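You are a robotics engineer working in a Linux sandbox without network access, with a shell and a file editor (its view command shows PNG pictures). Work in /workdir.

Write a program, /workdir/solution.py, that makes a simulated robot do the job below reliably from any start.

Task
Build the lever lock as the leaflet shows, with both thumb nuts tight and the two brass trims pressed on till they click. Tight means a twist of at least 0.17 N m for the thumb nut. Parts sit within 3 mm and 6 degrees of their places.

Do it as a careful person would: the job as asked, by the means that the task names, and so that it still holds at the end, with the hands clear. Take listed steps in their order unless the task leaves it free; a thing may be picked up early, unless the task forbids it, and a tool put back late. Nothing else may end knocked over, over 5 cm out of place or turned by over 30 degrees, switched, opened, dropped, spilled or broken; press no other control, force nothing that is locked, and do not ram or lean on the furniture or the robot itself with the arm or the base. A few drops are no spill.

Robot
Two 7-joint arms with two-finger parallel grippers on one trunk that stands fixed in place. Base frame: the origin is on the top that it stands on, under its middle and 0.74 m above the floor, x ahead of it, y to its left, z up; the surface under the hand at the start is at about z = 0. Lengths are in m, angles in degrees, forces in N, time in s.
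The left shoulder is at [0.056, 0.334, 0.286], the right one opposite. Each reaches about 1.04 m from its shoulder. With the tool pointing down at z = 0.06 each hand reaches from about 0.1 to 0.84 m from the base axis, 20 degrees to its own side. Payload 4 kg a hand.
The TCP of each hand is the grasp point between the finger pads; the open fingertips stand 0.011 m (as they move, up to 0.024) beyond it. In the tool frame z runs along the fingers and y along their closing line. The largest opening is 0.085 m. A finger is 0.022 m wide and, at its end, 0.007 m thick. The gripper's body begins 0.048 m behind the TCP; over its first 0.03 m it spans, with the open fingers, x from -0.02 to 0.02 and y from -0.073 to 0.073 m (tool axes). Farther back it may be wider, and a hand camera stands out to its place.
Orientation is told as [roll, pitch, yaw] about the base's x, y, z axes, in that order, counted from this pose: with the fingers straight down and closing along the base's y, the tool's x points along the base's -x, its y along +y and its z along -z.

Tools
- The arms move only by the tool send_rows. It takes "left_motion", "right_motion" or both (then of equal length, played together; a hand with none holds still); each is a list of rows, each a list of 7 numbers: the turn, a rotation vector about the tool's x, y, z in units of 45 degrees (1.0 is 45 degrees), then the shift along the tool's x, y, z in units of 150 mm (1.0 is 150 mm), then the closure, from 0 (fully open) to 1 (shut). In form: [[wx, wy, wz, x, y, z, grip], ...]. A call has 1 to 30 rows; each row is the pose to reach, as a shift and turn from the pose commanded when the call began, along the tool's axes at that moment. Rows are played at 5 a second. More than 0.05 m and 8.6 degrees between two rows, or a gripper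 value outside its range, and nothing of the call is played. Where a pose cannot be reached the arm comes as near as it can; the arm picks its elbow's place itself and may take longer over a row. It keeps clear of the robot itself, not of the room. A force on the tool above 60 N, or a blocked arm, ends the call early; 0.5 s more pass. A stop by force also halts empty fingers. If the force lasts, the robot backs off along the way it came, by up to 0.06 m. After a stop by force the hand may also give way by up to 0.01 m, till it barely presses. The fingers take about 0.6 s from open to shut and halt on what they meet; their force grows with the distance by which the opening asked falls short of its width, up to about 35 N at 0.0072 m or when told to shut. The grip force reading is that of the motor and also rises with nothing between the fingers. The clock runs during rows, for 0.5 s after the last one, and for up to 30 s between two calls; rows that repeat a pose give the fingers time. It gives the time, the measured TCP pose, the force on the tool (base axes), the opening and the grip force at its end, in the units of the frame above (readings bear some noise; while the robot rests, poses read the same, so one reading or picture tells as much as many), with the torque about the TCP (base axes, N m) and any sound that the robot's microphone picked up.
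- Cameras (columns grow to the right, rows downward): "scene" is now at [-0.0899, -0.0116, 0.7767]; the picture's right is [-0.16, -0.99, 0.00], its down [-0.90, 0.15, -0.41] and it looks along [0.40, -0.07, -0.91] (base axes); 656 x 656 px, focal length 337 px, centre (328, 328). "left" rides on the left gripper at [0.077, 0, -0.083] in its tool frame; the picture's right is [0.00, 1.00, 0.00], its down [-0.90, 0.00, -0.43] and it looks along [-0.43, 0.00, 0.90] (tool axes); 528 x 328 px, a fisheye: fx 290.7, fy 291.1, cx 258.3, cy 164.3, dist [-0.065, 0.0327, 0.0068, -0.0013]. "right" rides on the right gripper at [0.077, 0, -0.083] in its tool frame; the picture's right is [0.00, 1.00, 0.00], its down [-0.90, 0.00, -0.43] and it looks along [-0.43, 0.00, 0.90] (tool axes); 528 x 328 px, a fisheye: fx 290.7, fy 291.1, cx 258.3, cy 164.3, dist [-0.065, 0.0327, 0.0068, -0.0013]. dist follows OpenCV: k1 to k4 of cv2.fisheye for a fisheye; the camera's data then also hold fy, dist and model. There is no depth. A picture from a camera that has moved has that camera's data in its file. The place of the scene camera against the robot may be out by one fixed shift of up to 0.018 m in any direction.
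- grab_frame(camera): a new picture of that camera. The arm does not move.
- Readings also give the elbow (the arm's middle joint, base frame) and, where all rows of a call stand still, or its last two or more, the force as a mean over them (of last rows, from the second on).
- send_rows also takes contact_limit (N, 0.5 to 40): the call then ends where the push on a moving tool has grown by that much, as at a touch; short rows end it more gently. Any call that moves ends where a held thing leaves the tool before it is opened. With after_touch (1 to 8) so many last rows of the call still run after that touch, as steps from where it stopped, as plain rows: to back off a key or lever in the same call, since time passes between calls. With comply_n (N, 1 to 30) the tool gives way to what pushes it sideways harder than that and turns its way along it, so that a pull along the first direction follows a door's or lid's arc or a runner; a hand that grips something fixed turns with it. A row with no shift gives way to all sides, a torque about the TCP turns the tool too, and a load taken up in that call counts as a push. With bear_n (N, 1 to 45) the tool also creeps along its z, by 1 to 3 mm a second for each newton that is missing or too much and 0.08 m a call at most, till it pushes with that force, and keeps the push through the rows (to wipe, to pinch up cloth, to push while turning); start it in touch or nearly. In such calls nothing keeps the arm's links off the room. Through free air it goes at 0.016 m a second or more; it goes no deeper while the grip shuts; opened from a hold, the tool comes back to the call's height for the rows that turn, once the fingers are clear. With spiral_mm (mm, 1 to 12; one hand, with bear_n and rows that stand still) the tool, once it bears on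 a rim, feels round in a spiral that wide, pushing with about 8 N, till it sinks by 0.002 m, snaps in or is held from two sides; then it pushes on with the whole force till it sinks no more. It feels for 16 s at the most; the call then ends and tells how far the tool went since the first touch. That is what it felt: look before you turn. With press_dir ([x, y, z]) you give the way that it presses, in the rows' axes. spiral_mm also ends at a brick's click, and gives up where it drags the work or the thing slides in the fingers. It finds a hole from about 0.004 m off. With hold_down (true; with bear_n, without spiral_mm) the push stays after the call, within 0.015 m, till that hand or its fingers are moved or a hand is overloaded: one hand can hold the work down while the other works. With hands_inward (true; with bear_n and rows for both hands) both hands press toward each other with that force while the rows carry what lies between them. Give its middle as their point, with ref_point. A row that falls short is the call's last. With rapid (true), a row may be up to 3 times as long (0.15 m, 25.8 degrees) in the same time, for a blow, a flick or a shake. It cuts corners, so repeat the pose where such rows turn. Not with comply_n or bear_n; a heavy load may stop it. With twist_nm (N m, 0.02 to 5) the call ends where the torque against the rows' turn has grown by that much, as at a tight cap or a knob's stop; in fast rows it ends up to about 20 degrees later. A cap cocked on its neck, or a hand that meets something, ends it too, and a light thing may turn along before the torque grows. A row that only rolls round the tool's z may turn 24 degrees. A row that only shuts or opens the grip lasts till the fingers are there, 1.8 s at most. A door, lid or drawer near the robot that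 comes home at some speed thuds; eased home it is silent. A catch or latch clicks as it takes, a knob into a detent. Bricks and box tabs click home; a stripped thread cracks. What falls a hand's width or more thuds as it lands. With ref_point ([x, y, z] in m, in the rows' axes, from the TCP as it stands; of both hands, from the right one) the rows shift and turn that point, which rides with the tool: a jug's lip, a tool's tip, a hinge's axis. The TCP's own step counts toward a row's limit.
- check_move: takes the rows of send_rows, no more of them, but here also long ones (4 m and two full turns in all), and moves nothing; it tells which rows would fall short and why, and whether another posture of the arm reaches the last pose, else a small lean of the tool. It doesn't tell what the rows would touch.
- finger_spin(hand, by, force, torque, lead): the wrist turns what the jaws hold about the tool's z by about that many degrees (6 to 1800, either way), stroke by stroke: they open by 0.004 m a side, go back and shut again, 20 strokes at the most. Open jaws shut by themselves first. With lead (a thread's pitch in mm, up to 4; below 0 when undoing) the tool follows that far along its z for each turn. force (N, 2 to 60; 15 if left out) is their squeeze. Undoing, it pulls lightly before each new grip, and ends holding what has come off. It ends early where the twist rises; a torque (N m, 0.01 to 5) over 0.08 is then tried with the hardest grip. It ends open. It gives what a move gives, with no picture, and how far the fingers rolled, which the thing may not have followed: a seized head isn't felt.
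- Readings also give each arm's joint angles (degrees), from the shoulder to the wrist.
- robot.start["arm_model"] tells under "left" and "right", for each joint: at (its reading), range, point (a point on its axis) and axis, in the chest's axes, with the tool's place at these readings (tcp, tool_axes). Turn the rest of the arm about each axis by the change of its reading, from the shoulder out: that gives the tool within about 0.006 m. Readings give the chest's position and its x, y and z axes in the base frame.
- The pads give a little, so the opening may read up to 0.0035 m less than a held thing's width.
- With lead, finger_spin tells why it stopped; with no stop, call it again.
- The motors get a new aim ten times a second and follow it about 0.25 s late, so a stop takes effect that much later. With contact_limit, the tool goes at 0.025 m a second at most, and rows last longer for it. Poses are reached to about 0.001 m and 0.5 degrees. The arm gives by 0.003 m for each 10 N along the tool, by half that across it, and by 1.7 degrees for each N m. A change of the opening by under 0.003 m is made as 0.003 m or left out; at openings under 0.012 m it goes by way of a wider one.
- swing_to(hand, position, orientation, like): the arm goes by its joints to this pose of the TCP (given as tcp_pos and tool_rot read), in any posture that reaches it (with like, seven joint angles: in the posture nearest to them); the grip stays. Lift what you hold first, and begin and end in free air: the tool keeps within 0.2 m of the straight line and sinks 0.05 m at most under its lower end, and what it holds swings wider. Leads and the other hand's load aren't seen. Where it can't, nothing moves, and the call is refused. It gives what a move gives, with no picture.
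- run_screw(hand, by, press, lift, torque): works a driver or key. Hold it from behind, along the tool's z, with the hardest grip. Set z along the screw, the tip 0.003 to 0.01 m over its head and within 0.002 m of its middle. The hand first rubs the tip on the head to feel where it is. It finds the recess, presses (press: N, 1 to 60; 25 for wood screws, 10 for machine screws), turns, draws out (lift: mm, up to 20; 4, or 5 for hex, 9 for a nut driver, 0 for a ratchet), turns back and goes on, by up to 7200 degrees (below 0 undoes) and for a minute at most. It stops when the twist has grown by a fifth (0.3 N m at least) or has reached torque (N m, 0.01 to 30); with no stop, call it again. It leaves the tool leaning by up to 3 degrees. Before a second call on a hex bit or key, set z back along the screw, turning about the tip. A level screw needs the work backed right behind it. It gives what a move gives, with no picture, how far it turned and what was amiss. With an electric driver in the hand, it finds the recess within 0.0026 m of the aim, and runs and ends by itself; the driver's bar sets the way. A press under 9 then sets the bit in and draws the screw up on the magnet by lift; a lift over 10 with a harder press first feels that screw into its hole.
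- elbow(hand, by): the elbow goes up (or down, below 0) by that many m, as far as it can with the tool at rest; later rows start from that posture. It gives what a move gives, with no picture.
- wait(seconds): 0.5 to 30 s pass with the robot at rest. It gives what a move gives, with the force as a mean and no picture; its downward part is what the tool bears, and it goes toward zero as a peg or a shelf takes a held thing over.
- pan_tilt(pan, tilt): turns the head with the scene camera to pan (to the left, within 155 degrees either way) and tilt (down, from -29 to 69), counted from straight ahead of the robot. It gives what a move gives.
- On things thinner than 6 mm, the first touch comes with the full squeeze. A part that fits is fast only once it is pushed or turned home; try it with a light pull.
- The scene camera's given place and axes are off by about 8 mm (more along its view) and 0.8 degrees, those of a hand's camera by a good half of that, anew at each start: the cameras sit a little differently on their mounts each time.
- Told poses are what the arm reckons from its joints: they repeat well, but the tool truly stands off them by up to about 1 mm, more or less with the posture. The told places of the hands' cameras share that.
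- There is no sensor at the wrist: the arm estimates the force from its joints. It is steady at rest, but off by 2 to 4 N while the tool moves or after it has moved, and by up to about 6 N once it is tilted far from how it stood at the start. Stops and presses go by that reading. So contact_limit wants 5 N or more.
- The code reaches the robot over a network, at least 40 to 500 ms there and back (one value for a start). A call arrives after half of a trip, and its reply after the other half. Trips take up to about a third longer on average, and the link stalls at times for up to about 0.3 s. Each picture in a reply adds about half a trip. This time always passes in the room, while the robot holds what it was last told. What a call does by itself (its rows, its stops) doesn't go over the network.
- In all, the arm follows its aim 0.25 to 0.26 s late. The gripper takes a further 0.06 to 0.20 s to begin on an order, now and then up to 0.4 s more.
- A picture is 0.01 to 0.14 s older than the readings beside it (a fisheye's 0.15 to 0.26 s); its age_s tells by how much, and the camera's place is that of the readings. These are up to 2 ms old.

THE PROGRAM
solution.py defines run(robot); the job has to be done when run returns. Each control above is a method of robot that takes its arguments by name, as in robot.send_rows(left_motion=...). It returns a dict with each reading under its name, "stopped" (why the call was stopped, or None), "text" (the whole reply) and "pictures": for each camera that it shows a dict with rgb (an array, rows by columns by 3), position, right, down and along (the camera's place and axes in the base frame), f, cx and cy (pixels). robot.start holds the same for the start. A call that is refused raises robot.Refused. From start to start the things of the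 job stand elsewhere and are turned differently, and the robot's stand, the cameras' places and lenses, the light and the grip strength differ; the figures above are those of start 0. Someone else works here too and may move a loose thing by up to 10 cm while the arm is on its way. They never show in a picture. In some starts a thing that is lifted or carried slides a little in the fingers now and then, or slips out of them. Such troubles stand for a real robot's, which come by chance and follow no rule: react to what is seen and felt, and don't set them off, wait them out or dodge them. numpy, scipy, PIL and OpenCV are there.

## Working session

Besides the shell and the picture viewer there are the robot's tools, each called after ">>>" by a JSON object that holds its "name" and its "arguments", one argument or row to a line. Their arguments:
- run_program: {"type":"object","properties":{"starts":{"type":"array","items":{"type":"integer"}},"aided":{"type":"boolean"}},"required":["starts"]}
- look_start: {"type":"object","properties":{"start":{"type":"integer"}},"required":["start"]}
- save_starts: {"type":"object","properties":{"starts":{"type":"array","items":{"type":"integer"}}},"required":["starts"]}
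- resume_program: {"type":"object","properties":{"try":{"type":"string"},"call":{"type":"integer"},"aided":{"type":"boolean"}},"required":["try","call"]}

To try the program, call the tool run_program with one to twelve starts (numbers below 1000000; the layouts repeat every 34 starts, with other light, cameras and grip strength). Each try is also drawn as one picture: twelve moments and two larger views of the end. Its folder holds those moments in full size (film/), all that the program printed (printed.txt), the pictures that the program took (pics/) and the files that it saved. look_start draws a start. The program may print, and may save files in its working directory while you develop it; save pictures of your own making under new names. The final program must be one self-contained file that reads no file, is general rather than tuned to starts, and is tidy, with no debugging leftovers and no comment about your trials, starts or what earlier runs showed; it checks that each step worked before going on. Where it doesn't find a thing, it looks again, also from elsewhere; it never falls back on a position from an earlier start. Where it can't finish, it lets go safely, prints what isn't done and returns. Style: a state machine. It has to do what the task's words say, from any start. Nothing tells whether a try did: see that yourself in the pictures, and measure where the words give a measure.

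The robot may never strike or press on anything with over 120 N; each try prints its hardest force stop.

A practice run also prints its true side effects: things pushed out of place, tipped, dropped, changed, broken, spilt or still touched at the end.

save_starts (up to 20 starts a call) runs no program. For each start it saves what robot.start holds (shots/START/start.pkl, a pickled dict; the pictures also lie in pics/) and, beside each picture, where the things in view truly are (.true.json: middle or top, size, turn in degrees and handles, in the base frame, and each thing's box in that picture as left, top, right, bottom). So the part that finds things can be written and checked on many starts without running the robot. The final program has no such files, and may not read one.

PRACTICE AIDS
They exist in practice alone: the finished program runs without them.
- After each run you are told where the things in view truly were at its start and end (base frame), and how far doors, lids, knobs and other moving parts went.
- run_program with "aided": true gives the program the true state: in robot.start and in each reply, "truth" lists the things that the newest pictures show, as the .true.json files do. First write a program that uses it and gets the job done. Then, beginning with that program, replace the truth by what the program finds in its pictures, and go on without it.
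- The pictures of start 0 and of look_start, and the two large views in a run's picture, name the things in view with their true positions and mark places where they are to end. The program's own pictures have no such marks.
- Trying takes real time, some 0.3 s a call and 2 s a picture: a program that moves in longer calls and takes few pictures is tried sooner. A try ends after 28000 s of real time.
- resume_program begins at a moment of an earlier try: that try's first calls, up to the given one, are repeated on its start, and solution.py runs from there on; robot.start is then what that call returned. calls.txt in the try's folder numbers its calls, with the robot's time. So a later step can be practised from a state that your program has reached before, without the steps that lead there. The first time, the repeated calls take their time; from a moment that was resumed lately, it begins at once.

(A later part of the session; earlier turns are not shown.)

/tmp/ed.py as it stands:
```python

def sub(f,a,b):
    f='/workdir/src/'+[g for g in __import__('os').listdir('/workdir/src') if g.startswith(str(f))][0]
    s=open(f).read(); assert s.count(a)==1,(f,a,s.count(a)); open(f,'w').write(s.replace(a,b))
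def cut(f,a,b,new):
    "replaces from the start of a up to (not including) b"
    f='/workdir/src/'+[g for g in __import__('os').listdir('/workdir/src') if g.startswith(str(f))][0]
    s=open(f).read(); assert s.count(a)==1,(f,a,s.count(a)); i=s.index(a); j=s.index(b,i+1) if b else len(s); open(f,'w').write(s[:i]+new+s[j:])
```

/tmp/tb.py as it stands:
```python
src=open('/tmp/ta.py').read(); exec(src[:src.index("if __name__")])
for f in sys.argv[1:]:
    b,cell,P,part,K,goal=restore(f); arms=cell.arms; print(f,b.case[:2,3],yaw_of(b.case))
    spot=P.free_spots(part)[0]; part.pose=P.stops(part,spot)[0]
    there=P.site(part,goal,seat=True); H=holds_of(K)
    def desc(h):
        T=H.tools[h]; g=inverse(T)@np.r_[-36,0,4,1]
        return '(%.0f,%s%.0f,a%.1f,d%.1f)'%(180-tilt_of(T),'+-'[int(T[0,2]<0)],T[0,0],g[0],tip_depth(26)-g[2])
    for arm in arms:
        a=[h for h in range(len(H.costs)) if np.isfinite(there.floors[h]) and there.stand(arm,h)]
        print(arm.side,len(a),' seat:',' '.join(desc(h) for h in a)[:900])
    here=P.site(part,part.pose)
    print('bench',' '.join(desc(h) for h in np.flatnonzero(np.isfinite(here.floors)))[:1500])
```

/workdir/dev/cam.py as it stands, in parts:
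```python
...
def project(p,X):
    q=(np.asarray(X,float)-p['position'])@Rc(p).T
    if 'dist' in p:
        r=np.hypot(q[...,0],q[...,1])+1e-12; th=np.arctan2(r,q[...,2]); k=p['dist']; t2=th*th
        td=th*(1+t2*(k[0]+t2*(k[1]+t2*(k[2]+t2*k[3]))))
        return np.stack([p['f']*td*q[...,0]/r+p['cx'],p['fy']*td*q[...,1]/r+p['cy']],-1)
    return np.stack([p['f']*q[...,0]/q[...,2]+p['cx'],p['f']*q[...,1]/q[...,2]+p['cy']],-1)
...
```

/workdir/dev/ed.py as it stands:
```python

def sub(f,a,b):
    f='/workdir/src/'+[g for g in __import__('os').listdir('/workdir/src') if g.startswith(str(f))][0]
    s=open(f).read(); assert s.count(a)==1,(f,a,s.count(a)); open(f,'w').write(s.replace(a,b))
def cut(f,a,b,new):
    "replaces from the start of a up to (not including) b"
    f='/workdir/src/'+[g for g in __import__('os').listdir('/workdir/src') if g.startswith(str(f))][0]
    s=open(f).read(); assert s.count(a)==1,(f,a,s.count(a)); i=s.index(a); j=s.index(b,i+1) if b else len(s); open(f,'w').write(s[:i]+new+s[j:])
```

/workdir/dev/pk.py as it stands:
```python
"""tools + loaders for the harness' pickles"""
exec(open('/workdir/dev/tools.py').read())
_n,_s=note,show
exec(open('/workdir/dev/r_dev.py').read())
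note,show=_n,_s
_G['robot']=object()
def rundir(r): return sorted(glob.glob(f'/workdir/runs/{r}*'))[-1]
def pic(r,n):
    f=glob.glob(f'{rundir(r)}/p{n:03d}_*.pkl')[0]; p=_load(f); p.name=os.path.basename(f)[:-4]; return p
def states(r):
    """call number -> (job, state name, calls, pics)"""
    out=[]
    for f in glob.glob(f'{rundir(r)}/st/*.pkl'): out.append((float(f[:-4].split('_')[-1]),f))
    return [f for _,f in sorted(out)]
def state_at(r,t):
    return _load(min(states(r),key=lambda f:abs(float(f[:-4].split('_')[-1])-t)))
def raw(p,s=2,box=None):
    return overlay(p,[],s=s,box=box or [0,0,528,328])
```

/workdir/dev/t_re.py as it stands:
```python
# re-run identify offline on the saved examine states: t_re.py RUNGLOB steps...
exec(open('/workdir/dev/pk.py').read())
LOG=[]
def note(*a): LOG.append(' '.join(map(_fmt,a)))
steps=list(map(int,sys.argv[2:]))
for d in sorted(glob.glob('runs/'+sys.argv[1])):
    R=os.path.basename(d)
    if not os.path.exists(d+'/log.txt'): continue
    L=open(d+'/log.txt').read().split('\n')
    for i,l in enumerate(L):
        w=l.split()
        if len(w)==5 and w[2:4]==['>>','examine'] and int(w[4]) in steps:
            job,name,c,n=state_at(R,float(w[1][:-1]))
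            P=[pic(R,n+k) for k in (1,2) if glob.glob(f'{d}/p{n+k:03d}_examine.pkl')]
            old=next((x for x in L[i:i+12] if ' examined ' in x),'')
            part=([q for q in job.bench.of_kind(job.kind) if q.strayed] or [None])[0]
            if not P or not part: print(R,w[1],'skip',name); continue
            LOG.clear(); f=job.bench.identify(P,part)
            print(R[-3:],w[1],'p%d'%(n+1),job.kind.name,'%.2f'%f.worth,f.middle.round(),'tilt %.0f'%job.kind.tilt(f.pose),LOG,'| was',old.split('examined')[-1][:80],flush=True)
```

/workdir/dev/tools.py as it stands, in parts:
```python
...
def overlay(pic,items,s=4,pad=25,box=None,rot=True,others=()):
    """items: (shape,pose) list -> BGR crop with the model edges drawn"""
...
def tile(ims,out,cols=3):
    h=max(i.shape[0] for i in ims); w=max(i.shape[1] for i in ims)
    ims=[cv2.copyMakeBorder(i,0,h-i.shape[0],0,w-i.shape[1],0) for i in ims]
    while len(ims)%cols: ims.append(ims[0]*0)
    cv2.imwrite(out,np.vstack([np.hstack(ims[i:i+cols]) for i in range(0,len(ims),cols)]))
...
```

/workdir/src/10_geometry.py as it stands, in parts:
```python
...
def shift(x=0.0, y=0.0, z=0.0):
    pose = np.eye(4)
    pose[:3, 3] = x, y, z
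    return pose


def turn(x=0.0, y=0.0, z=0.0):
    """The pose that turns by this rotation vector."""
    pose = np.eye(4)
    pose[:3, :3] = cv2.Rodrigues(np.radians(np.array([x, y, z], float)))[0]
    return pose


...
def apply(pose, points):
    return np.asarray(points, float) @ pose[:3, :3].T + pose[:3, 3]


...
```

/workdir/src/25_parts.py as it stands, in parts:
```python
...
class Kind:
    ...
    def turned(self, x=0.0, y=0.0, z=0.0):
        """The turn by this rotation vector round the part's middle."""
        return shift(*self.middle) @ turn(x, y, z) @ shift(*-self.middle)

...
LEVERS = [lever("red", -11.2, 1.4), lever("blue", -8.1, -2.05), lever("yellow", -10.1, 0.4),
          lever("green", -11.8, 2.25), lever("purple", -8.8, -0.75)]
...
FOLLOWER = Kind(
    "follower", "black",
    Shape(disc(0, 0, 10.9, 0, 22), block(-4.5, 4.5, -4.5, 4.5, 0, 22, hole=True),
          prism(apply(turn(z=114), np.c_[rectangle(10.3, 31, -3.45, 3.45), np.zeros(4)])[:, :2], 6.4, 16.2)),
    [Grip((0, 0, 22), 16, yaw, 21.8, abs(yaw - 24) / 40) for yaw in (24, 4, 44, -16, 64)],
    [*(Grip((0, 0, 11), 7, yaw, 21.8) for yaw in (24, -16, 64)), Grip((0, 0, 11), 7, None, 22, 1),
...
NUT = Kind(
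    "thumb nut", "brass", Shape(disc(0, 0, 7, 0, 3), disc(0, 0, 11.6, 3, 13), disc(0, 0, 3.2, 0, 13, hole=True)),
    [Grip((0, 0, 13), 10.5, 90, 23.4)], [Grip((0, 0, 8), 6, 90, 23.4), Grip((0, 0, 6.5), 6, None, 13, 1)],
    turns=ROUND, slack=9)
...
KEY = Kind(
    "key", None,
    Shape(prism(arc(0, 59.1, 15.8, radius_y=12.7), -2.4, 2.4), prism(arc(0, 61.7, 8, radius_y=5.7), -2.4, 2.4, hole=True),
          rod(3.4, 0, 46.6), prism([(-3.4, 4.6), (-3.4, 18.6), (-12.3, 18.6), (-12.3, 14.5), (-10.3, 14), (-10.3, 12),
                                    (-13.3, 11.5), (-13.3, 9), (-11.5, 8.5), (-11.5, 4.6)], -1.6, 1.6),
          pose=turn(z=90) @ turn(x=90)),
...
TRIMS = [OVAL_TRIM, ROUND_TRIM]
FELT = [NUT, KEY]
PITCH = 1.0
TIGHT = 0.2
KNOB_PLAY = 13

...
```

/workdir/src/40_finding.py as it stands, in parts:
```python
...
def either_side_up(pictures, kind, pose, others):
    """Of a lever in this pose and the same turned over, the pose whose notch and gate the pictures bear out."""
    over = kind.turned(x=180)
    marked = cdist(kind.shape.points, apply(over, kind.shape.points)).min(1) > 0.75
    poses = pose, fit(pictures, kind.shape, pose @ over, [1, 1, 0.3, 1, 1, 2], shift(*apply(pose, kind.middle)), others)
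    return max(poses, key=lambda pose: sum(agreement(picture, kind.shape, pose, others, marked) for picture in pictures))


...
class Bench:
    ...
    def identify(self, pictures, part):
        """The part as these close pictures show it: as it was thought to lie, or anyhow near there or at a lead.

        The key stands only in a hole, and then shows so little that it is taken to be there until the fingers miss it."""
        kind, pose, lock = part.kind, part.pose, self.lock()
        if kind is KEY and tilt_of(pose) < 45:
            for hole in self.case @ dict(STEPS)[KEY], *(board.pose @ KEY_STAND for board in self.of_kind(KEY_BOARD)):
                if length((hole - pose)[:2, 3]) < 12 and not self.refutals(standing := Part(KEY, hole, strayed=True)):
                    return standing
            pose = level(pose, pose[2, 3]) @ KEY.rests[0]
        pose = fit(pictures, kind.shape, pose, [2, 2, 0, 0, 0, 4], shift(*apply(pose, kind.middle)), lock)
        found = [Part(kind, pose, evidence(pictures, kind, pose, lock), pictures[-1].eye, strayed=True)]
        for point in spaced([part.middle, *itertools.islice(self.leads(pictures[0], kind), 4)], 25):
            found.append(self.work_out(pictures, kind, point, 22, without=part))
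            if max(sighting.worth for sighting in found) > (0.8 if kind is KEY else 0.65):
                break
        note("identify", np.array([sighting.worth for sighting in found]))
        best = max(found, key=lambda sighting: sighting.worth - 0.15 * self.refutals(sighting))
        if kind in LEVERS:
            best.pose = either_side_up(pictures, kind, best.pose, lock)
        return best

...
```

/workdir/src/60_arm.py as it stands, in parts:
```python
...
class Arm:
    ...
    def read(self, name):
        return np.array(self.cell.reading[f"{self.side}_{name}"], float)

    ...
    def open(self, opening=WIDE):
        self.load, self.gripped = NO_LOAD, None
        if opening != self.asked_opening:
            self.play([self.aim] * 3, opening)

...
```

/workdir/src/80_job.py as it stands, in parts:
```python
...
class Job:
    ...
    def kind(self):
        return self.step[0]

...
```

View /workdir/v/m.png

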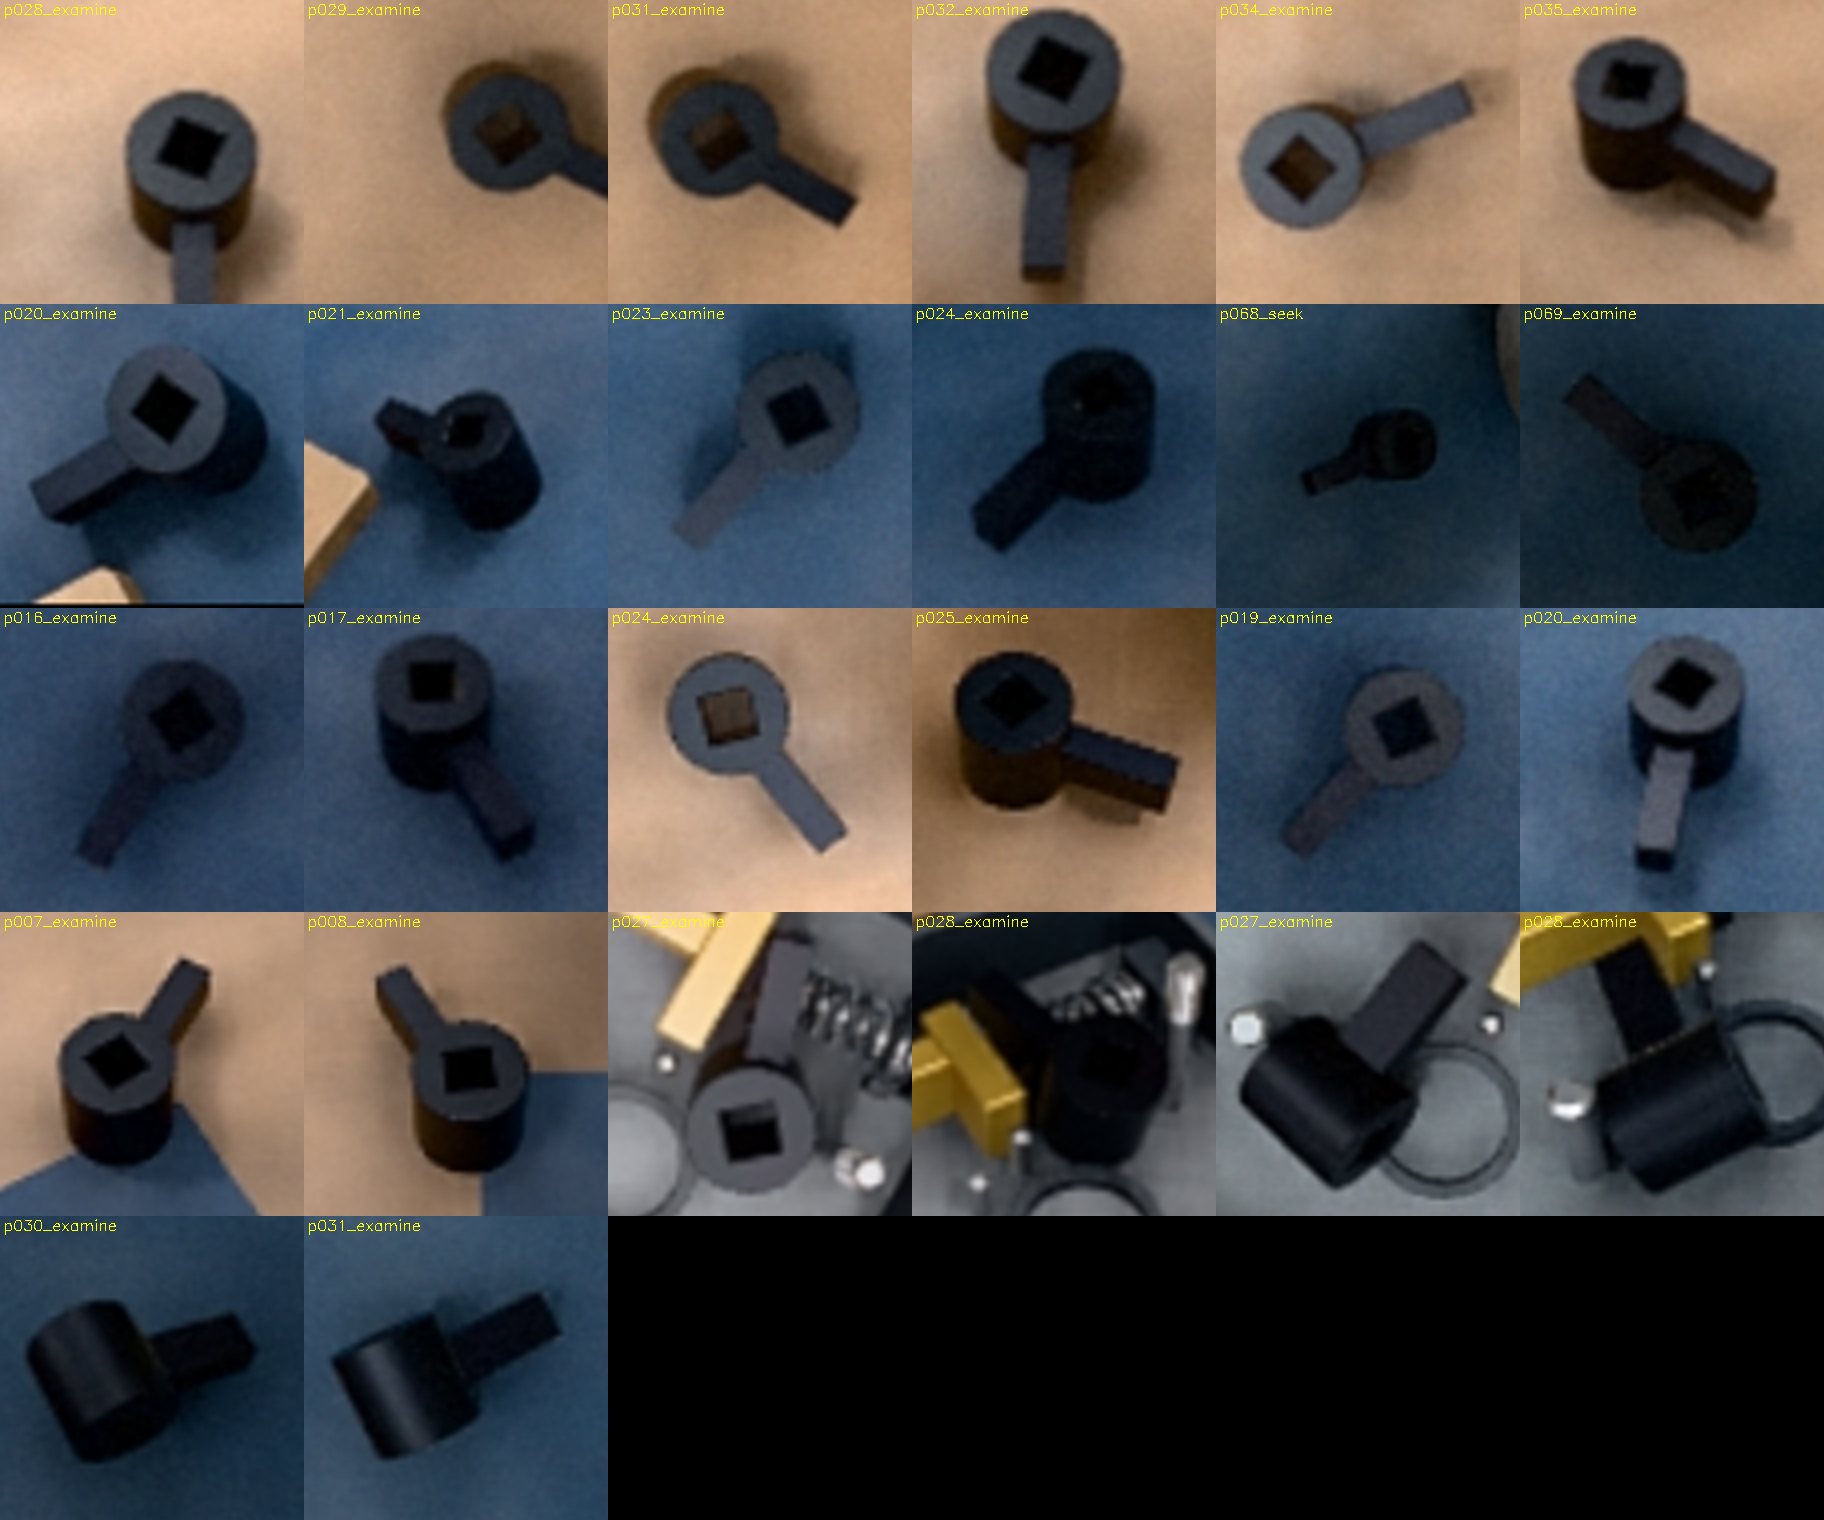

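```bash
cd /workdir && export OMP_NUM_THREADS=1 && cat > /tmp/tg.py <<'E'
exec(open('/workdir/dev/pk.py').read())
ims=[]
for n in (18,19,20,22,27,37):
    p=pic('033_start399',n)
    c=p.project(apply(p.tool,np.array([0,0,12.]))).astype(int)
    ims.append(overlay(p,[],s=4,box=[c[0]-70,c[1]-60,c[0]+70,c[1]+60]))
    print(n,p.opening)
tile(ims,'v/m.png',3)
E
python /tmp/tg.py; grep -n "insert\|align\|held" runs/*/log.txt | awk -F: '{print $1}' | sort -u | wc -l; for f in runs/02[6-9]*/log.txt runs/03*/log.txt; do awk -v f=$f '/ plan /{k=$4" "$5} / insert \[/{ if (k ~ /follower|key barrel/) print f, k, $4,$5,$6}' $f; done | sed 's/runs.//; s/.log.txt//; s/\[//; s/\]//' | awk '$NF>1.5' | head -60
```

```text
18 22.3
19 22.3
20 22.3
22 22.3
27 22.1
37 22.3
103
026_start143 key barrel -0.07 0.54 2.96
026_start143 key barrel 0.00 -0.51 3.70
026_start143 key barrel 0.03 0.51 3.07
026_start143 key barrel 0.06 -0.01 4.56
026_start143 key barrel -0.07 0.47 4.39
026_start143 key barrel 0.01 0.36 4.30
026_start143 key barrel -0.03 0.30 4.29
026_start143 key barrel -0.21 0.29 4.38
026_start143 key barrel -0.35 0.71 4.36
026_start143 key barrel -0.35 0.26 4.24
026_start143 key barrel -0.72 0.16 4.06
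026_start143 key barrel -0.33 -0.01 4.56
026_start143 key barrel -0.55 0.24 1.84
026_start143 key barrel 0.32 0.59 3.56
026_start143 key barrel -0.12 -0.02 2.08
026_start143 key barrel 0.26 0.32 2.61
026_start143 key barrel -0.41 -0.10 2.73
026_start143 key barrel -0.02 0.93 2.87
026_start143 key barrel 0.04 -0.07 3.04
026_start143 key barrel -0.34 0.15 3.25
026_start144 key barrel 0.14 0.10 2.72
027_start174 key barrel 0.60 0.46 2.49
027_start191 key barrel -0.04 0.53 2.64
027_start191 key barrel -0.18 0.26 2.55
028_start233 key barrel 0.51 -0.09 3.27
028_start235 key barrel -0.12 0.46 2.99
029_start289 key barrel 0.55 0.46 2.61
029_start293 key barrel 0.58 0.14 2.52
029_start293 key barrel 0.07 0.13 2.07
033_start399 follower left 0.52 -0.63 2.05
033_start399 follower left 0.31 -0.34 1.90
033_start399 follower left 0.65 -0.34 2.51
033_start399 follower left 0.79 -0.99 2.55
033_start399 follower left -0.25 -0.85 1.74
033_start399 follower left 1.13 -0.66 1.80
033_start399 follower left 0.26 -0.85 6.14
033_start399 follower left 0.17 -0.68 2.80
033_start399 follower left 0.03 -0.46 6.17
033_start399 follower left -0.06 -0.94 2.77
033_start399 follower left 0.40 -0.29 2.03
033_start400 key barrel 0.26 0.24 3.40
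```

View /workdir/v/m.png

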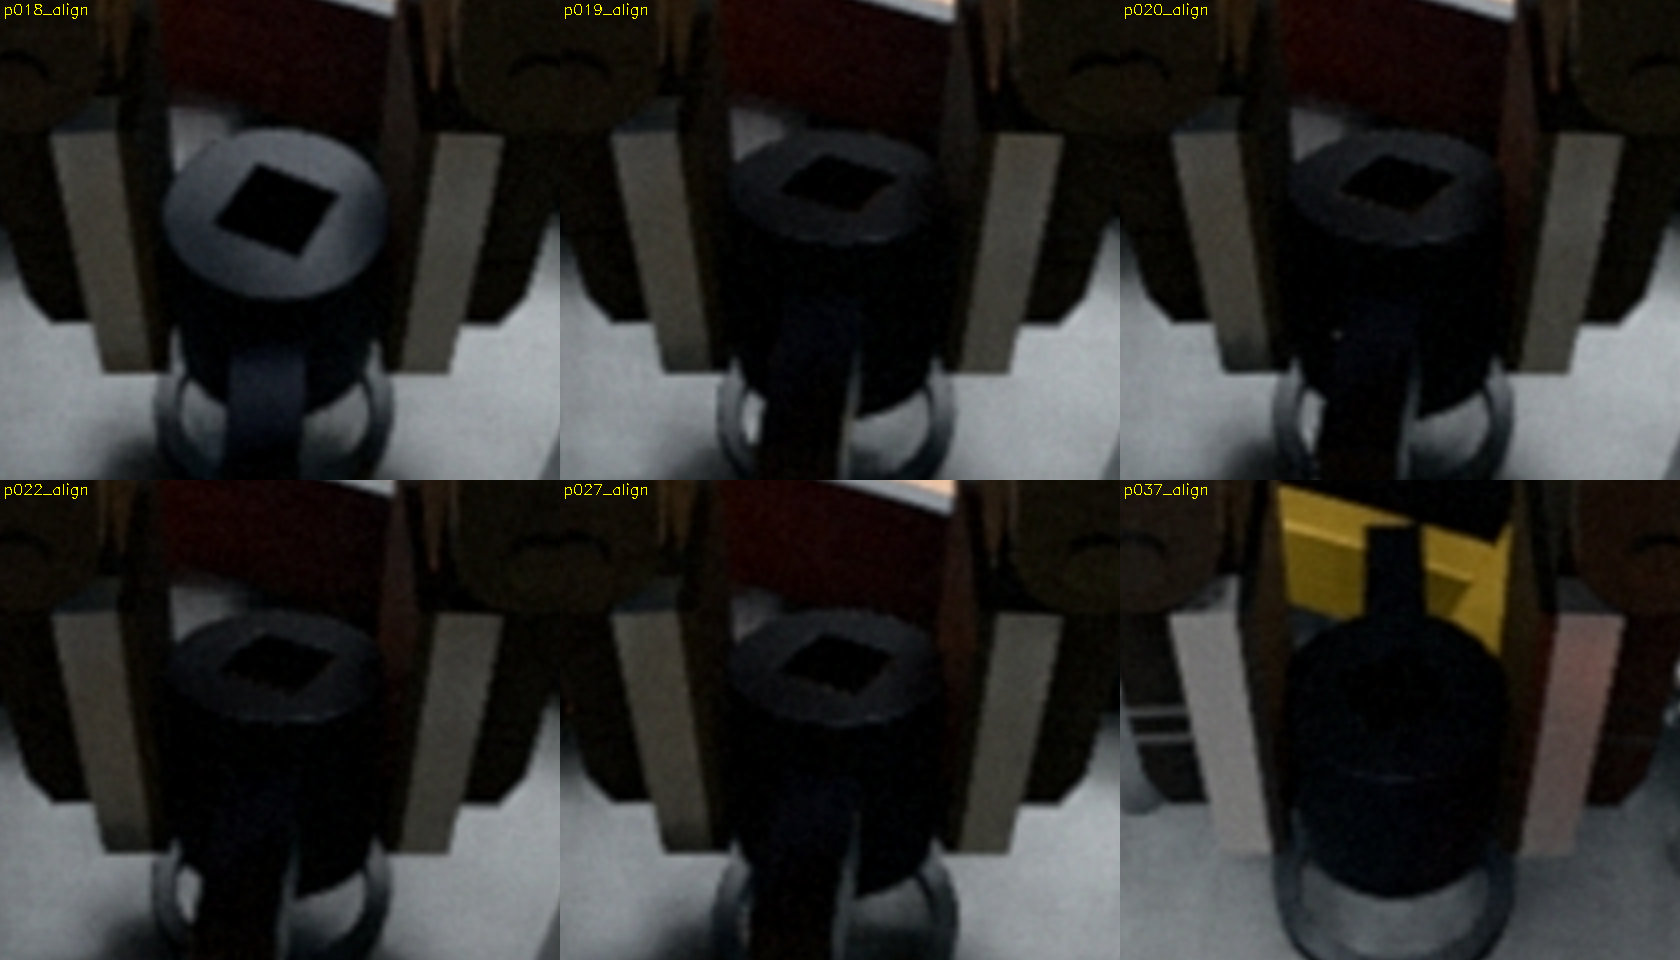

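```bash
cd /workdir && export OMP_NUM_THREADS=1 && cat > /tmp/e1.py <<'E'
exec(open('/workdir/dev/ed.py').read())
sub(40,'''    """Of a lever in this pose and the same turned over, the pose whose notch and gate the pictures bear out."""
    over = kind.turned(x=180)
''','''    """Of a part in this pose and the same turned over, the pose whose few telltale edges the pictures bear out."""
    over = TURNED_OVER[kind]
''')
sub(40,"        if kind in LEVERS:\n            best.pose","        if kind in TURNED_OVER:\n            best.pose")
sub(25,"FELT = [NUT, KEY]\n",'''FELT = [NUT, KEY]
# Turned over in this way, a lever differs only by its notch and gate, and the follower by its square hole.
TURNED_OVER = {**{kind: kind.turned(x=180) for kind in LEVERS}, FOLLOWER: shift(z=22) @ turn(z=2 * 114) @ turn(x=180)}
''')
E
python /tmp/e1.py; python dev/t_re.py '033_start399' 3;  python dev/t_re.py '02[789]_start[12][871]9' 3; python - <<'E'
exec(open('/workdir/dev/tools.py').read())
ax=np.array([np.cos(np.radians(114)),np.sin(np.radians(114)),0])
print(np.abs(shift(0,0,11)@turn(*ax*180)@shift(0,0,-11)-TURNED_OVER[FOLLOWER]).max())
E
```

```text
033_start399 396s skip inspect
033_start399 484s skip inspect
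033_start399 589s skip inspect
189 314s p23 follower 0.69 [358. 228.  12.] tilt 2 ['identify [0.18 0.69]'] | was  0.70 [374.37 177.38 11.27] [35.01 -122.94 -40.15] 180.00 [203.55 180.00]
189 375s p23 follower 0.69 [358. 228.  12.] tilt 2 ['identify [0.18 0.69]'] | was  0.66 [358.43 228.01 12.25] [15.34 9.14 -9.65] 1.91 [151.11 115.16]
028_start219 273s skip choose
028_start219 322s skip choose
028_start219 379s skip choose
028_start219 391s skip choose
028_start219 477s skip choose
028_start219 528s skip choose
028_start219 573s skip choose
028_start219 587s skip choose
028_start219 615s skip choose
028_start219 669s skip choose
028_start219 685s skip choose
028_start219 747s skip choose
028_start219 791s skip choose
028_start219 805s skip choose
028_start219 859s skip choose
028_start219 904s skip choose
029_start279 310s skip inspect
3.232004912277405e-15
```

```bash
cd /workdir && export OMP_NUM_THREADS=1 && python /tmp/tb.py /tmp/dead_3_0_5.pkl /tmp/dead_16_0_9.pkl /tmp/dead_22_0_7.pkl; cat src/10_geometry.py | sed -n 150,298p
```

```text
/tmp/dead_3_0_5.pkl [293.32 389.14] -90.02220428474642
left 178  seat: (0,+-1,a0.0,d7.0) (0,+-1,a-4.0,d7.0) (5,+-1,a0.0,d7.0) (5,+-1,a-4.0,d7.0) (5,+-1,a4.0,d7.0) (5,+-1,a7.5,d7.0) (5,+-1,a0.0,d5.5) (5,+-1,a-4.0,d5.5) (5,+-1,a4.0,d5.5) (5,+-1,a7.5,d5.5) (5,+-1,a0.0,d4.0) (5,+-1,a-4.0,d4.0) (5,+-1,a4.0,d4.0) (5,+-1,a7.5,d4.0) (5,+-1,a0.0,d2.9) (5,+-1,a-4.0,d2.9) (5,+-1,a4.0,d2.9) (5,+-1,a7.5,d2.9) (10,+-1,a0.0,d7.0) (10,+-1,a-4.0,d7.0) (10,+-1,a4.0,d7.0) (10,+-1,a7.5,d7.0) (10,+-1,a0.0,d5.5) (10,+-1,a-4.0,d5.5) (10,+-1,a4.0,d5.5) (10,+-1,a7.5,d5.5) (10,+-1,a0.0,d4.0) (10,+-1,a-4.0,d4.0) (10,+-1,a4.0,d4.0) (10,+-1,a7.5,d4.0) (10,+-1,a0.0,d2.9) (10,+-1,a-4.0,d2.9) (10,+-1,a4.0,d2.9) (10,+-1,a7.5,d2.9) (15,+-1,a0.0,d7.0) (15,+-1,a4.0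,d7.0) (15,+-1,a7.5,d7.0) (15,+-1,a0.0,d5.5) (15,+-1,a-4.0,d5.5) (15,+-1,a4.0,d5.5) (15,+-1,a7.5,d5.5) (15,+-1,a0.0,d4.0) (15,+-1,a-4.0,d4.0) (15,+-1,a4.0,d4.0) (15,+-1,a7.5,d4.0) (15,+-1,a0.0,d2.9) (15,+-1,a-4.0,d2.9) (15,+-1,a4.0,
right 71  seat: (20,--1,a-4.0,d7.0) (20,--1,a0.0,d5.5) (20,--1,a-4.0,d5.5) (20,--1,a0.0,d4.0) (20,--1,a-4.0,d4.0) (20,--1,a0.0,d2.9) (20,--1,a-4.0,d2.9) (28,--1,a-4.0,d7.0) (28,--1,a-4.0,d5.5) (28,--1,a0.0,d4.0) (28,--1,a-4.0,d4.0) (28,--1,a0.0,d2.9) (28,--1,a-4.0,d2.9) (28,--1,a-7.5,d2.9) (36,--1,a-4.0,d7.0) (36,--1,a-4.0,d5.5) (36,--1,a0.0,d4.0) (36,--1,a-4.0,d4.0) (36,--1,a-7.5,d4.0) (36,--1,a0.0,d2.9) (36,--1,a-4.0,d2.9) (36,--1,a-7.5,d2.9) (44,--1,a-4.0,d7.0) (44,--1,a-7.5,d7.0) (44,--1,a-4.0,d5.5) (44,--1,a-7.5,d5.5) (44,--1,a-4.0,d4.0) (44,--1,a-7.5,d4.0) (44,--1,a0.0,d2.9) (44,--1,a-4.0,d2.9) (44,--1,a-7.5,d2.9) (52,--1,a-4.0,d7.0) (52,--1,a-7.5,d7.0) (52,--1,a-4.0,d5.5) (52,--1,a-7.5,d5.5) (52,--1,a-4.0,d4.0) (52,--1,a-7.5,d4.0) (52,--1,a-4.0,d2.9) (52,--1,a-7.5,d2.9) (60,--1,a-7.5,d2.9) (20,-1,a4.0,d7.0) (20,-1,a-0.0,d5.5) (20,-1,a4.0,d5.5) (20,-1,a0.0,d4.0) (20,-1,a4.0,d4.0) (20,-1,a-0.0,d2.9
bench (0,+-1,a0.0,d4.0) (0,+-1,a-4.0,d4.0) (0,+-1,a4.0,d4.0) (0,+-1,a-7.5,d4.0) (0,+-1,a7.5,d4.0) (0,+-1,a0.0,d2.9) (0,+-1,a-4.0,d2.9) (0,+-1,a4.0,d2.9) (0,+-1,a-7.5,d2.9) (0,+-1,a7.5,d2.9) (5,+-1,a0.0,d2.9) (5,+-1,a4.0,d2.9) (5,+-1,a7.5,d2.9) (5,--1,a0.0,d2.9) (5,--1,a-4.0,d2.9) (5,--1,a-7.5,d2.9) (10,+-1,a7.5,d2.9) (10,--1,a-7.5,d2.9) (15,+-1,a7.5,d2.9) (15,--1,a-7.5,d2.9) (20,+-1,a7.5,d2.9) (20,--1,a-7.5,d2.9) (0,-1,a0.0,d4.0) (0,-1,a-4.0,d4.0) (0,-1,a4.0,d4.0) (0,-1,a-7.5,d4.0) (0,-1,a7.5,d4.0) (0,-1,a0.0,d2.9) (0,-1,a-4.0,d2.9) (0,-1,a4.0,d2.9) (0,-1,a-7.5,d2.9) (0,-1,a7.5,d2.9) (5,-1,a0.0,d2.9) (5,-1,a4.0,d2.9) (5,-1,a7.5,d2.9) (5,+1,a0.0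,d2.9) (5,+1,a-4.0,d2.9) (5,+1,a-7.5,d2.9) (10,-1,a7.5,d2.9) (10,+1,a-7.5,d2.9) (15,-1,a7.5,d2.9) (15,+1,a-7.5,d2.9) (20,-1,a7.5,d2.9) (20,+1,a-7.5,d2.9)
/tmp/dead_16_0_9.pkl [242.79 340.43] -90.28756034483432
left 50  seat: (28,+-1,a7.5,d5.5) (28,+-1,a4.0,d4.0) (28,+-1,a7.5,d4.0) (28,+-1,a4.0,d2.9) (28,+-1,a7.5,d2.9) (36,+-1,a7.5,d5.5) (36,+-1,a7.5,d4.0) (36,+-1,a4.0,d2.9) (36,+-1,a7.5,d2.9) (44,+-1,a7.5,d5.5) (44,+-1,a7.5,d4.0) (44,+-1,a4.0,d2.9) (44,+-1,a7.5,d2.9) (52,+-1,a7.5,d5.5) (52,+-1,a7.5,d4.0) (52,+-1,a7.5,d2.9) (52,--1,a-7.5,d5.5) (52,--1,a-7.5,d4.0) (52,--1,a-7.5,d2.9) (60,+-0,a7.5,d7.0) (60,+-0,a7.5,d5.5) (60,+-0,a7.5,d4.0) (60,+-0,a7.5,d2.9) (60,--1,a-7.5,d7.0) (60,--1,a-7.5,d5.5) (60,--1,a-7.5,d4.0) (60,--1,a-7.5,d2.9) (28,+1,a-7.5,d5.5) (28,+1,a-4.0,d4.0) (28,+1,a-7.5,d4.0) (28,+1,a-4.0,d2.9) (28,+1,a-7.5,d2.9) (36,+1,a-7.5,d5.5) (36,+1,a-7.5,d4.0) (36,+1,a-4.0,d2.9) (36,+1,a-7.5,d2.9) (44,+1,a-7.5,d5.5) (44,+1,a-7.5,d4.0) (44,+1,a-4.0,d2.9) (44,+1,a-7.5,d2.9) (52,-1,a7.5,d5.5) (52,-1,a7.5,d4.0) (52,-1,a7.5,d2.9) (52,+1,a-7.5,d5.5) (52,+1,a-7.5,d4.0) (52,+1,a-7.5,d2.9) (60,+1,a-7.5,d7.0) (60
right 78  seat: (10,--1,a-7.5,d5.5) (10,--1,a-0.0,d4.0) (10,--1,a-4.0,d4.0) (10,--1,a-7.5,d4.0) (10,--1,a0.0,d2.9) (10,--1,a-4.0,d2.9) (10,--1,a4.0,d2.9) (10,--1,a-7.5,d2.9) (10,--1,a7.5,d2.9) (15,--1,a-7.5,d5.5) (15,--1,a-4.0,d4.0) (15,--1,a-7.5,d4.0) (15,--1,a0.0,d2.9) (15,--1,a-4.0,d2.9) (15,--1,a-7.5,d2.9) (20,--1,a-7.5,d5.5) (20,--1,a-4.0,d4.0) (20,--1,a-7.5,d4.0) (20,--1,a0.0,d2.9) (20,--1,a-4.0,d2.9) (20,--1,a-7.5,d2.9) (28,--1,a-7.5,d5.5) (28,--1,a-4.0,d4.0) (28,--1,a-7.5,d4.0) (28,--1,a-4.0,d2.9) (28,--1,a-7.5,d2.9) (36,--1,a-7.5,d5.5) (36,--1,a-7.5,d4.0) (36,--1,a-4.0,d2.9) (36,--1,a-7.5,d2.9) (44,--1,a-7.5,d5.5) (44,--1,a-7.5,d4.0) (44,--1,a-4.0,d2.9) (44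,--1,a-7.5,d2.9) (52,--1,a-7.5,d5.5) (52,--1,a-7.5,d4.0) (52,--1,a-7.5,d2.9) (60,--1,a-7.5,d7.0) (60,--1,a-7.5,d5.5) (60,--1,a-7.5,d4.0) (60,--1,a-7.5,d2.9) (10,-1,a7.5,d5.5) (10,-1,a0.0,d4.0) (10,-1,a4.0,d4.0) (10,-1,a7.5,d4.0) (10,-1,a0.0,d
bench (0,+-1,a0.0,d4.0) (0,+-1,a-4.0,d4.0) (0,+-1,a4.0,d4.0) (0,+-1,a-7.5,d4.0) (0,+-1,a7.5,d4.0) (0,+-1,a0.0,d2.9) (0,+-1,a-4.0,d2.9) (0,+-1,a4.0,d2.9) (0,+-1,a-7.5,d2.9) (0,+-1,a7.5,d2.9) (5,+-1,a0.0,d2.9) (5,+-1,a4.0,d2.9) (5,+-1,a7.5,d2.9) (5,--1,a0.0,d2.9) (5,--1,a-4.0,d2.9) (5,--1,a-7.5,d2.9) (10,+-1,a7.5,d2.9) (10,--1,a-7.5,d2.9) (15,+-1,a7.5,d2.9) (15,--1,a-7.5,d2.9) (20,+-1,a7.5,d2.9) (20,--1,a-7.5,d2.9) (0,-1,a0.0,d4.0) (0,-1,a-4.0,d4.0) (0,-1,a4.0,d4.0) (0,-1,a-7.5,d4.0) (0,-1,a7.5,d4.0) (0,-1,a0.0,d2.9) (0,-1,a-4.0,d2.9) (0,-1,a4.0,d2.9) (0,-1,a-7.5,d2.9) (0,-1,a7.5,d2.9) (5,-1,a0.0,d2.9) (5,-1,a4.0,d2.9) (5,-1,a7.5,d2.9) (5,+1,a0.0,d2.9) (5,+1,a-4.0,d2.9) (5,+1,a-7.5,d2.9) (10,-1,a7.5,d2.9) (10,+1,a-7.5,d2.9) (15,-1,a7.5,d2.9) (15,+1,a-7.5,d2.9) (20,-1,a7.5,d2.9) (20,+1,a-7.5,d2.9)
/tmp/dead_22_0_7.pkl [243.16 339.99] -90.1463199603632
left 43  seat: (28,+-1,a7.5,d5.5) (28,+-1,a4.0,d4.0) (28,+-1,a7.5,d4.0) (28,+-1,a4.0,d2.9) (28,+-1,a7.5,d2.9) (36,+-1,a7.5,d5.5) (36,+-1,a7.5,d4.0) (36,+-1,a4.0,d2.9) (36,+-1,a7.5,d2.9) (44,+-1,a7.5,d5.5) (44,+-1,a7.5,d4.0) (44,+-1,a4.0,d2.9) (44,+-1,a7.5,d2.9) (52,+-1,a7.5,d5.5) (52,+-1,a7.5,d4.0) (52,+-1,a7.5,d2.9) (52,--1,a-7.5,d5.5) (52,--1,a-7.5,d4.0) (52,--1,a-7.5,d2.9) (60,+-0,a7.5,d5.5) (60,+-0,a7.5,d4.0) (60,+-0,a7.5,d2.9) (60,--1,a-7.5,d4.0) (60,--1,a-7.5,d2.9) (28,+1,a-7.5,d5.5) (28,+1,a-4.0,d4.0) (28,+1,a-7.5,d4.0) (28,+1,a-4.0,d2.9) (28,+1,a-7.5,d2.9) (36,+1,a-7.5,d5.5) (36,+1,a-7.5,d4.0) (36,+1,a-4.0,d2.9) (36,+1,a-7.5,d2.9) (44,+1,a-7.5,d5.5) (44,+1,a-7.5,d4.0) (44,+1,a-4.0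,d2.9) (44,+1,a-7.5,d2.9) (52,+1,a-7.5,d5.5) (52,+1,a-7.5,d4.0) (52,+1,a-7.5,d2.9) (60,+1,a-7.5,d5.5) (60,+1,a-7.5,d4.0) (60,+1,a-7.5,d2.9)
right 69  seat: (10,--1,a-0.0,d4.0) (10,--1,a-4.0,d4.0) (10,--1,a-7.5,d4.0) (10,--1,a0.0,d2.9) (10,--1,a-4.0,d2.9) (10,--1,a4.0,d2.9) (10,--1,a-7.5,d2.9) (10,--1,a7.5,d2.9) (15,--1,a-4.0,d4.0) (15,--1,a-7.5,d4.0) (15,--1,a0.0,d2.9) (15,--1,a-4.0,d2.9) (15,--1,a-7.5,d2.9) (20,--1,a-7.5,d5.5) (20,--1,a-4.0,d4.0) (20,--1,a-7.5,d4.0) (20,--1,a0.0,d2.9) (20,--1,a-4.0,d2.9) (20,--1,a-7.5,d2.9) (28,--1,a-7.5,d5.5) (28,--1,a-4.0,d4.0) (28,--1,a-7.5,d4.0) (28,--1,a-4.0,d2.9) (28,--1,a-7.5,d2.9) (36,--1,a-7.5,d5.5) (36,--1,a-7.5,d4.0) (36,--1,a-4.0,d2.9) (36,--1,a-7.5,d2.9) (44,--1,a-7.5,d5.5) (44,--1,a-7.5,d4.0) (44,--1,a-4.0,d2.9) (44,--1,a-7.5,d2.9) (52,--1,a-7.5,d5.5) (52,--1,a-7.5,d4.0) (52,--1,a-7.5,d2.9) (60,--1,a-7.5,d4.0) (60,--1,a-7.5,d2.9) (10,-1,a0.0,d4.0) (10,-1,a4.0,d4.0) (10,-1,a7.5,d4.0) (10,-1,a0.0,d2.9) (10,-1,a-4.0,d2.9) (10,-1,a4.0,d2.9) (10,-1,a-7.5,d2.9) (10,-1,a7.5,d2.9) (15,-1,a4.0,d4.0) (
bench (0,+-1,a0.0,d4.0) (0,+-1,a-4.0,d4.0) (0,+-1,a4.0,d4.0) (0,+-1,a-7.5,d4.0) (0,+-1,a7.5,d4.0) (0,+-1,a0.0,d2.9) (0,+-1,a-4.0,d2.9) (0,+-1,a4.0,d2.9) (0,+-1,a-7.5,d2.9) (0,+-1,a7.5,d2.9) (5,+-1,a0.0,d2.9) (5,+-1,a4.0,d2.9) (5,+-1,a7.5,d2.9) (5,--1,a0.0,d2.9) (5,--1,a-4.0,d2.9) (5,--1,a-7.5,d2.9) (10,+-1,a7.5,d2.9) (10,--1,a-7.5,d2.9) (15,+-1,a7.5,d2.9) (15,--1,a-7.5,d2.9) (20,+-1,a7.5,d2.9) (20,--1,a-7.5,d2.9) (0,-1,a0.0,d4.0) (0,-1,a-4.0,d4.0) (0,-1,a4.0,d4.0) (0,-1,a-7.5,d4.0) (0,-1,a7.5,d4.0) (0,-1,a0.0,d2.9) (0,-1,a-4.0,d2.9) (0,-1,a4.0,d2.9) (0,-1,a-7.5,d2.9) (0,-1,a7.5,d2.9) (5,-1,a0.0,d2.9) (5,-1,a4.0,d2.9) (5,-1,a7.5,d2.9) (5,+1,a0.0,d2.9) (5,+1,a-4.0,d2.9) (5,+1,a-7.5,d2.9) (10,-1,a7.5,d2.9) (10,+1,a-7.5,d2.9) (15,-1,a7.5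,d2.9) (15,+1,a-7.5,d2.9) (20,-1,a7.5,d2.9) (20,+1,a-7.5,d2.9)
    return [np.c_[rectangle(-x, x, y0, y1), np.full(4, z)] for x, z in radius * np.c_[np.cos(angles), np.sin(angles)]], False


class Shape:
    CELL = 0.5

    def __init__(self, *solids, spacing=1.2, pose=np.eye(4), opaque=None):
        """The solids are drawn in axes of their own, which `pose` puts into the shape's.

        Of a see-through shape, only `opaque` hides anything."""
        self.solids, self.drawn, self.opaque = solids, inverse(pose), opaque
        parts = [self._edges(rings, hole, spacing) for rings, hole in solids]
        points, tangents, faces = (np.concatenate(a) for a in zip(*parts))
        self.low, self.high = points.min(0), points.max(0)
        self.points, self.tangents, self.faces = apply(pose, points), tangents @ pose[:3, :3].T, faces @ pose[:3, :3].T
        self.crease = np.sum(faces[:, 0] * faces[:, 1], 1) < 0.8
        self._grid = None

    @staticmethod
    def _edges(rings, hole, spacing):
        """Points along all edges, with the edge's direction and its two faces' normals."""
        rings = np.array(rings)
        ahead = np.roll(rings, -1, 1)
        sides = unit(np.cross(ahead[1:] - rings[:-1], rings[1:] - ahead[:-1]))
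        sides *= -1 if hole else 1
        caps = np.broadcast_to(UP, (1, *rings.shape[1:]))
        bands = np.concatenate([-caps, sides, caps])
        start = np.concatenate([rings, rings[:-1]]).reshape(-1, 3)
        end = np.concatenate([ahead, rings[1:]]).reshape(-1, 3)
        faces = np.stack([np.concatenate([bands[:-1], sides]).reshape(-1, 3),
                          np.concatenate([bands[1:], np.roll(sides, 1, 1)]).reshape(-1, 3)], 1)
        counts = np.maximum(1, np.round(length(end - start) / spacing + 0.013)).astype(int)
        edge = np.repeat(np.arange(len(counts)), counts)
        share = (np.arange(len(edge)) - (np.cumsum(counts) - counts)[edge] + 0.5) / counts[edge]
        return start[edge] + (end - start)[edge] * share[:, None], unit(end - start)[edge], faces[edge]

    @property
    def grid(self):
        """Occupied cells, indexed z, y, x, with a free border."""
        if self._grid is None:
            size = np.ceil((self.high - self.low) / self.CELL).astype(int) + 5
            grid = np.zeros(size[::-1], np.uint8)
            for rings, hole in self.solids:
                heights = [ring[0, 2] for ring in rings]
                for layer in range(size[2]):
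                    z = self.low[2] + (layer - 2) * self.CELL
                    if heights[0] <= z <= heights[-1]:
                        at = np.interp(z, heights, np.arange(len(rings)))
                        k = min(int(at), len(rings) - 2)
                        ring = rings[k] + (rings[k + 1] - rings[k]) * (at - k)
                        cells = ((ring[:, :2] - self.low[:2]) / self.CELL + 2) * 16
                        cv2.fillPoly(grid[layer], [np.round(cells).astype(np.int32)], int(not hole), shift=4)
            cross = cv2.getStructuringElement(cv2.MORPH_CROSS, (3, 3))
            self._grid = np.array([cv2.erode(layer, cross) for layer in grid], bool)
        return self._grid

    @property
    def centre(self):
        """The centre of mass."""
        return apply(inverse(self.drawn), self.low + (np.argwhere(self.grid).mean(0)[::-1] - 2) * self.CELL)

    def _contains(self, points):
        grid = self.grid
        cells = ((points - self.low) / self.CELL + 2.5).astype(int)
        cells = np.clip(cells, 0, np.array(grid.shape[::-1]) - 1)
        return grid[cells[..., 2], cells[..., 1], cells[..., 0]]

    def hides(self, points, eye):
        """Which points (own axes) this shape hides from the eye."""
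        if self.opaque:
            return self.opaque.hides(points, eye)
        points, eye = apply(self.drawn, points), apply(self.drawn, eye)
        way = unit(eye - points)
        with np.errstate(divide="ignore", invalid="ignore"):
            a, b = (self.low - points) / way, (self.high - points) / way
        near = np.maximum(np.nanmax(np.minimum(a, b), 1), 0.9)
        far = np.minimum(np.nanmin(np.maximum(a, b), 1), length(eye - points))
        hidden = np.zeros(len(points), bool)
        hit = np.flatnonzero(near < far)
        if len(hit):
            steps = near[hit, None] + (far - near)[hit, None] * np.linspace(0, 1, 32) ** 1.5
            hidden[hit] = self._contains(points[hit, None] + way[hit, None] * steps[..., None]).any(1)
        return hidden

    def visible(self, eye):
        """Indices of the edge points that show from the eye, and which of them are outlines."""
        facing = np.einsum("nkj,nj->nk", self.faces, eye - self.points) > 0
        outline = facing[:, 0] != facing[:, 1]
        index = np.flatnonzero(outline | (self.crease & facing[:, 0]))
        index = index[~self.hides(self.points[index], eye)]
        return index, outline[index]


class Assembly:
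    """Shapes, each in a pose of its own, that are fitted to a picture as one."""

    def __init__(self, members):
        self.members = members
        self.points = np.concatenate([apply(pose, shape.points) for shape, pose in members])
        self.tangents = np.concatenate([shape.tangents @ pose[:3, :3].T for shape, pose in members])

    def hides(self, points, eye):
        return hidden_by(self.members, points, eye)

    def visible(self, eye):
        found, first = [], 0
        for rank, (shape, pose) in enumerate(self.members):
            index, outline = shape.visible(apply(inverse(pose), eye))
            shown = ~hidden_by(self.members[:rank] + self.members[rank + 1:], self.points[first + index], eye)
            found.append((first + index[shown], outline[shown]))
            first += len(shape.points)
        return tuple(np.concatenate(column) for column in zip(*found))


class Relief:
    """The heights of the things within `half` of a spot, each widened by a margin."""

    CELLS = 600

    def __init__(self, centre, things, half=150):
        self.corner, self.cell = centre[:2] - half, 2 * half / self.CELLS
        outlines = []
        for shape, pose in things:
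            pose = pose @ inverse(shape.drawn)
            for rings, hole in shape.solids:
                rings = apply(pose, rings)
                for band in () if hole else zip(rings, rings[1:]):
                    cells = np.round((np.array(band)[..., :2] - self.corner) / self.cell * 16).astype(np.int32)
                    flat = cells if abs(pose[2, 2]) > 0.99 else [cv2.convexHull(cells.reshape(-1, 2))]
                    outlines += [(np.array(band)[..., 2].max(), outline) for outline in flat]
        self.maps = {0: np.zeros((self.CELLS, self.CELLS), np.float32)}
        for height, outline in sorted(outlines, key=lambda item: item[0]):
            cv2.fillPoly(self.maps[0], [outline], float(height), shift=4)

    def headroom(self, points, margin=0):
        """How far the points could sink before one of them meets something."""
        if margin not in self.maps:
            side = 2 * round(margin / self.cell) + 1
            self.maps[margin] = cv2.dilate(self.maps[0], cv2.getStructuringElement(cv2.MORPH_ELLIPSE, (side, side)))
        cells = np.clip(((points[..., :2] - self.corner) / self.cell + 0.5).astype(int), 0, self.CELLS - 1)
        return (points[..., 2] - self.maps[margin][cells[..., 1], cells[..., 0]]).min(-1)


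def hidden_by(things, points, eye):
    hidden = np.zeros(len(points), bool)
    for shape, pose in things:
        back = inverse(pose)
        hidden[~hidden] = shape.hides(apply(back, points[~hidden]), apply(back, eye))
    return hidden
```

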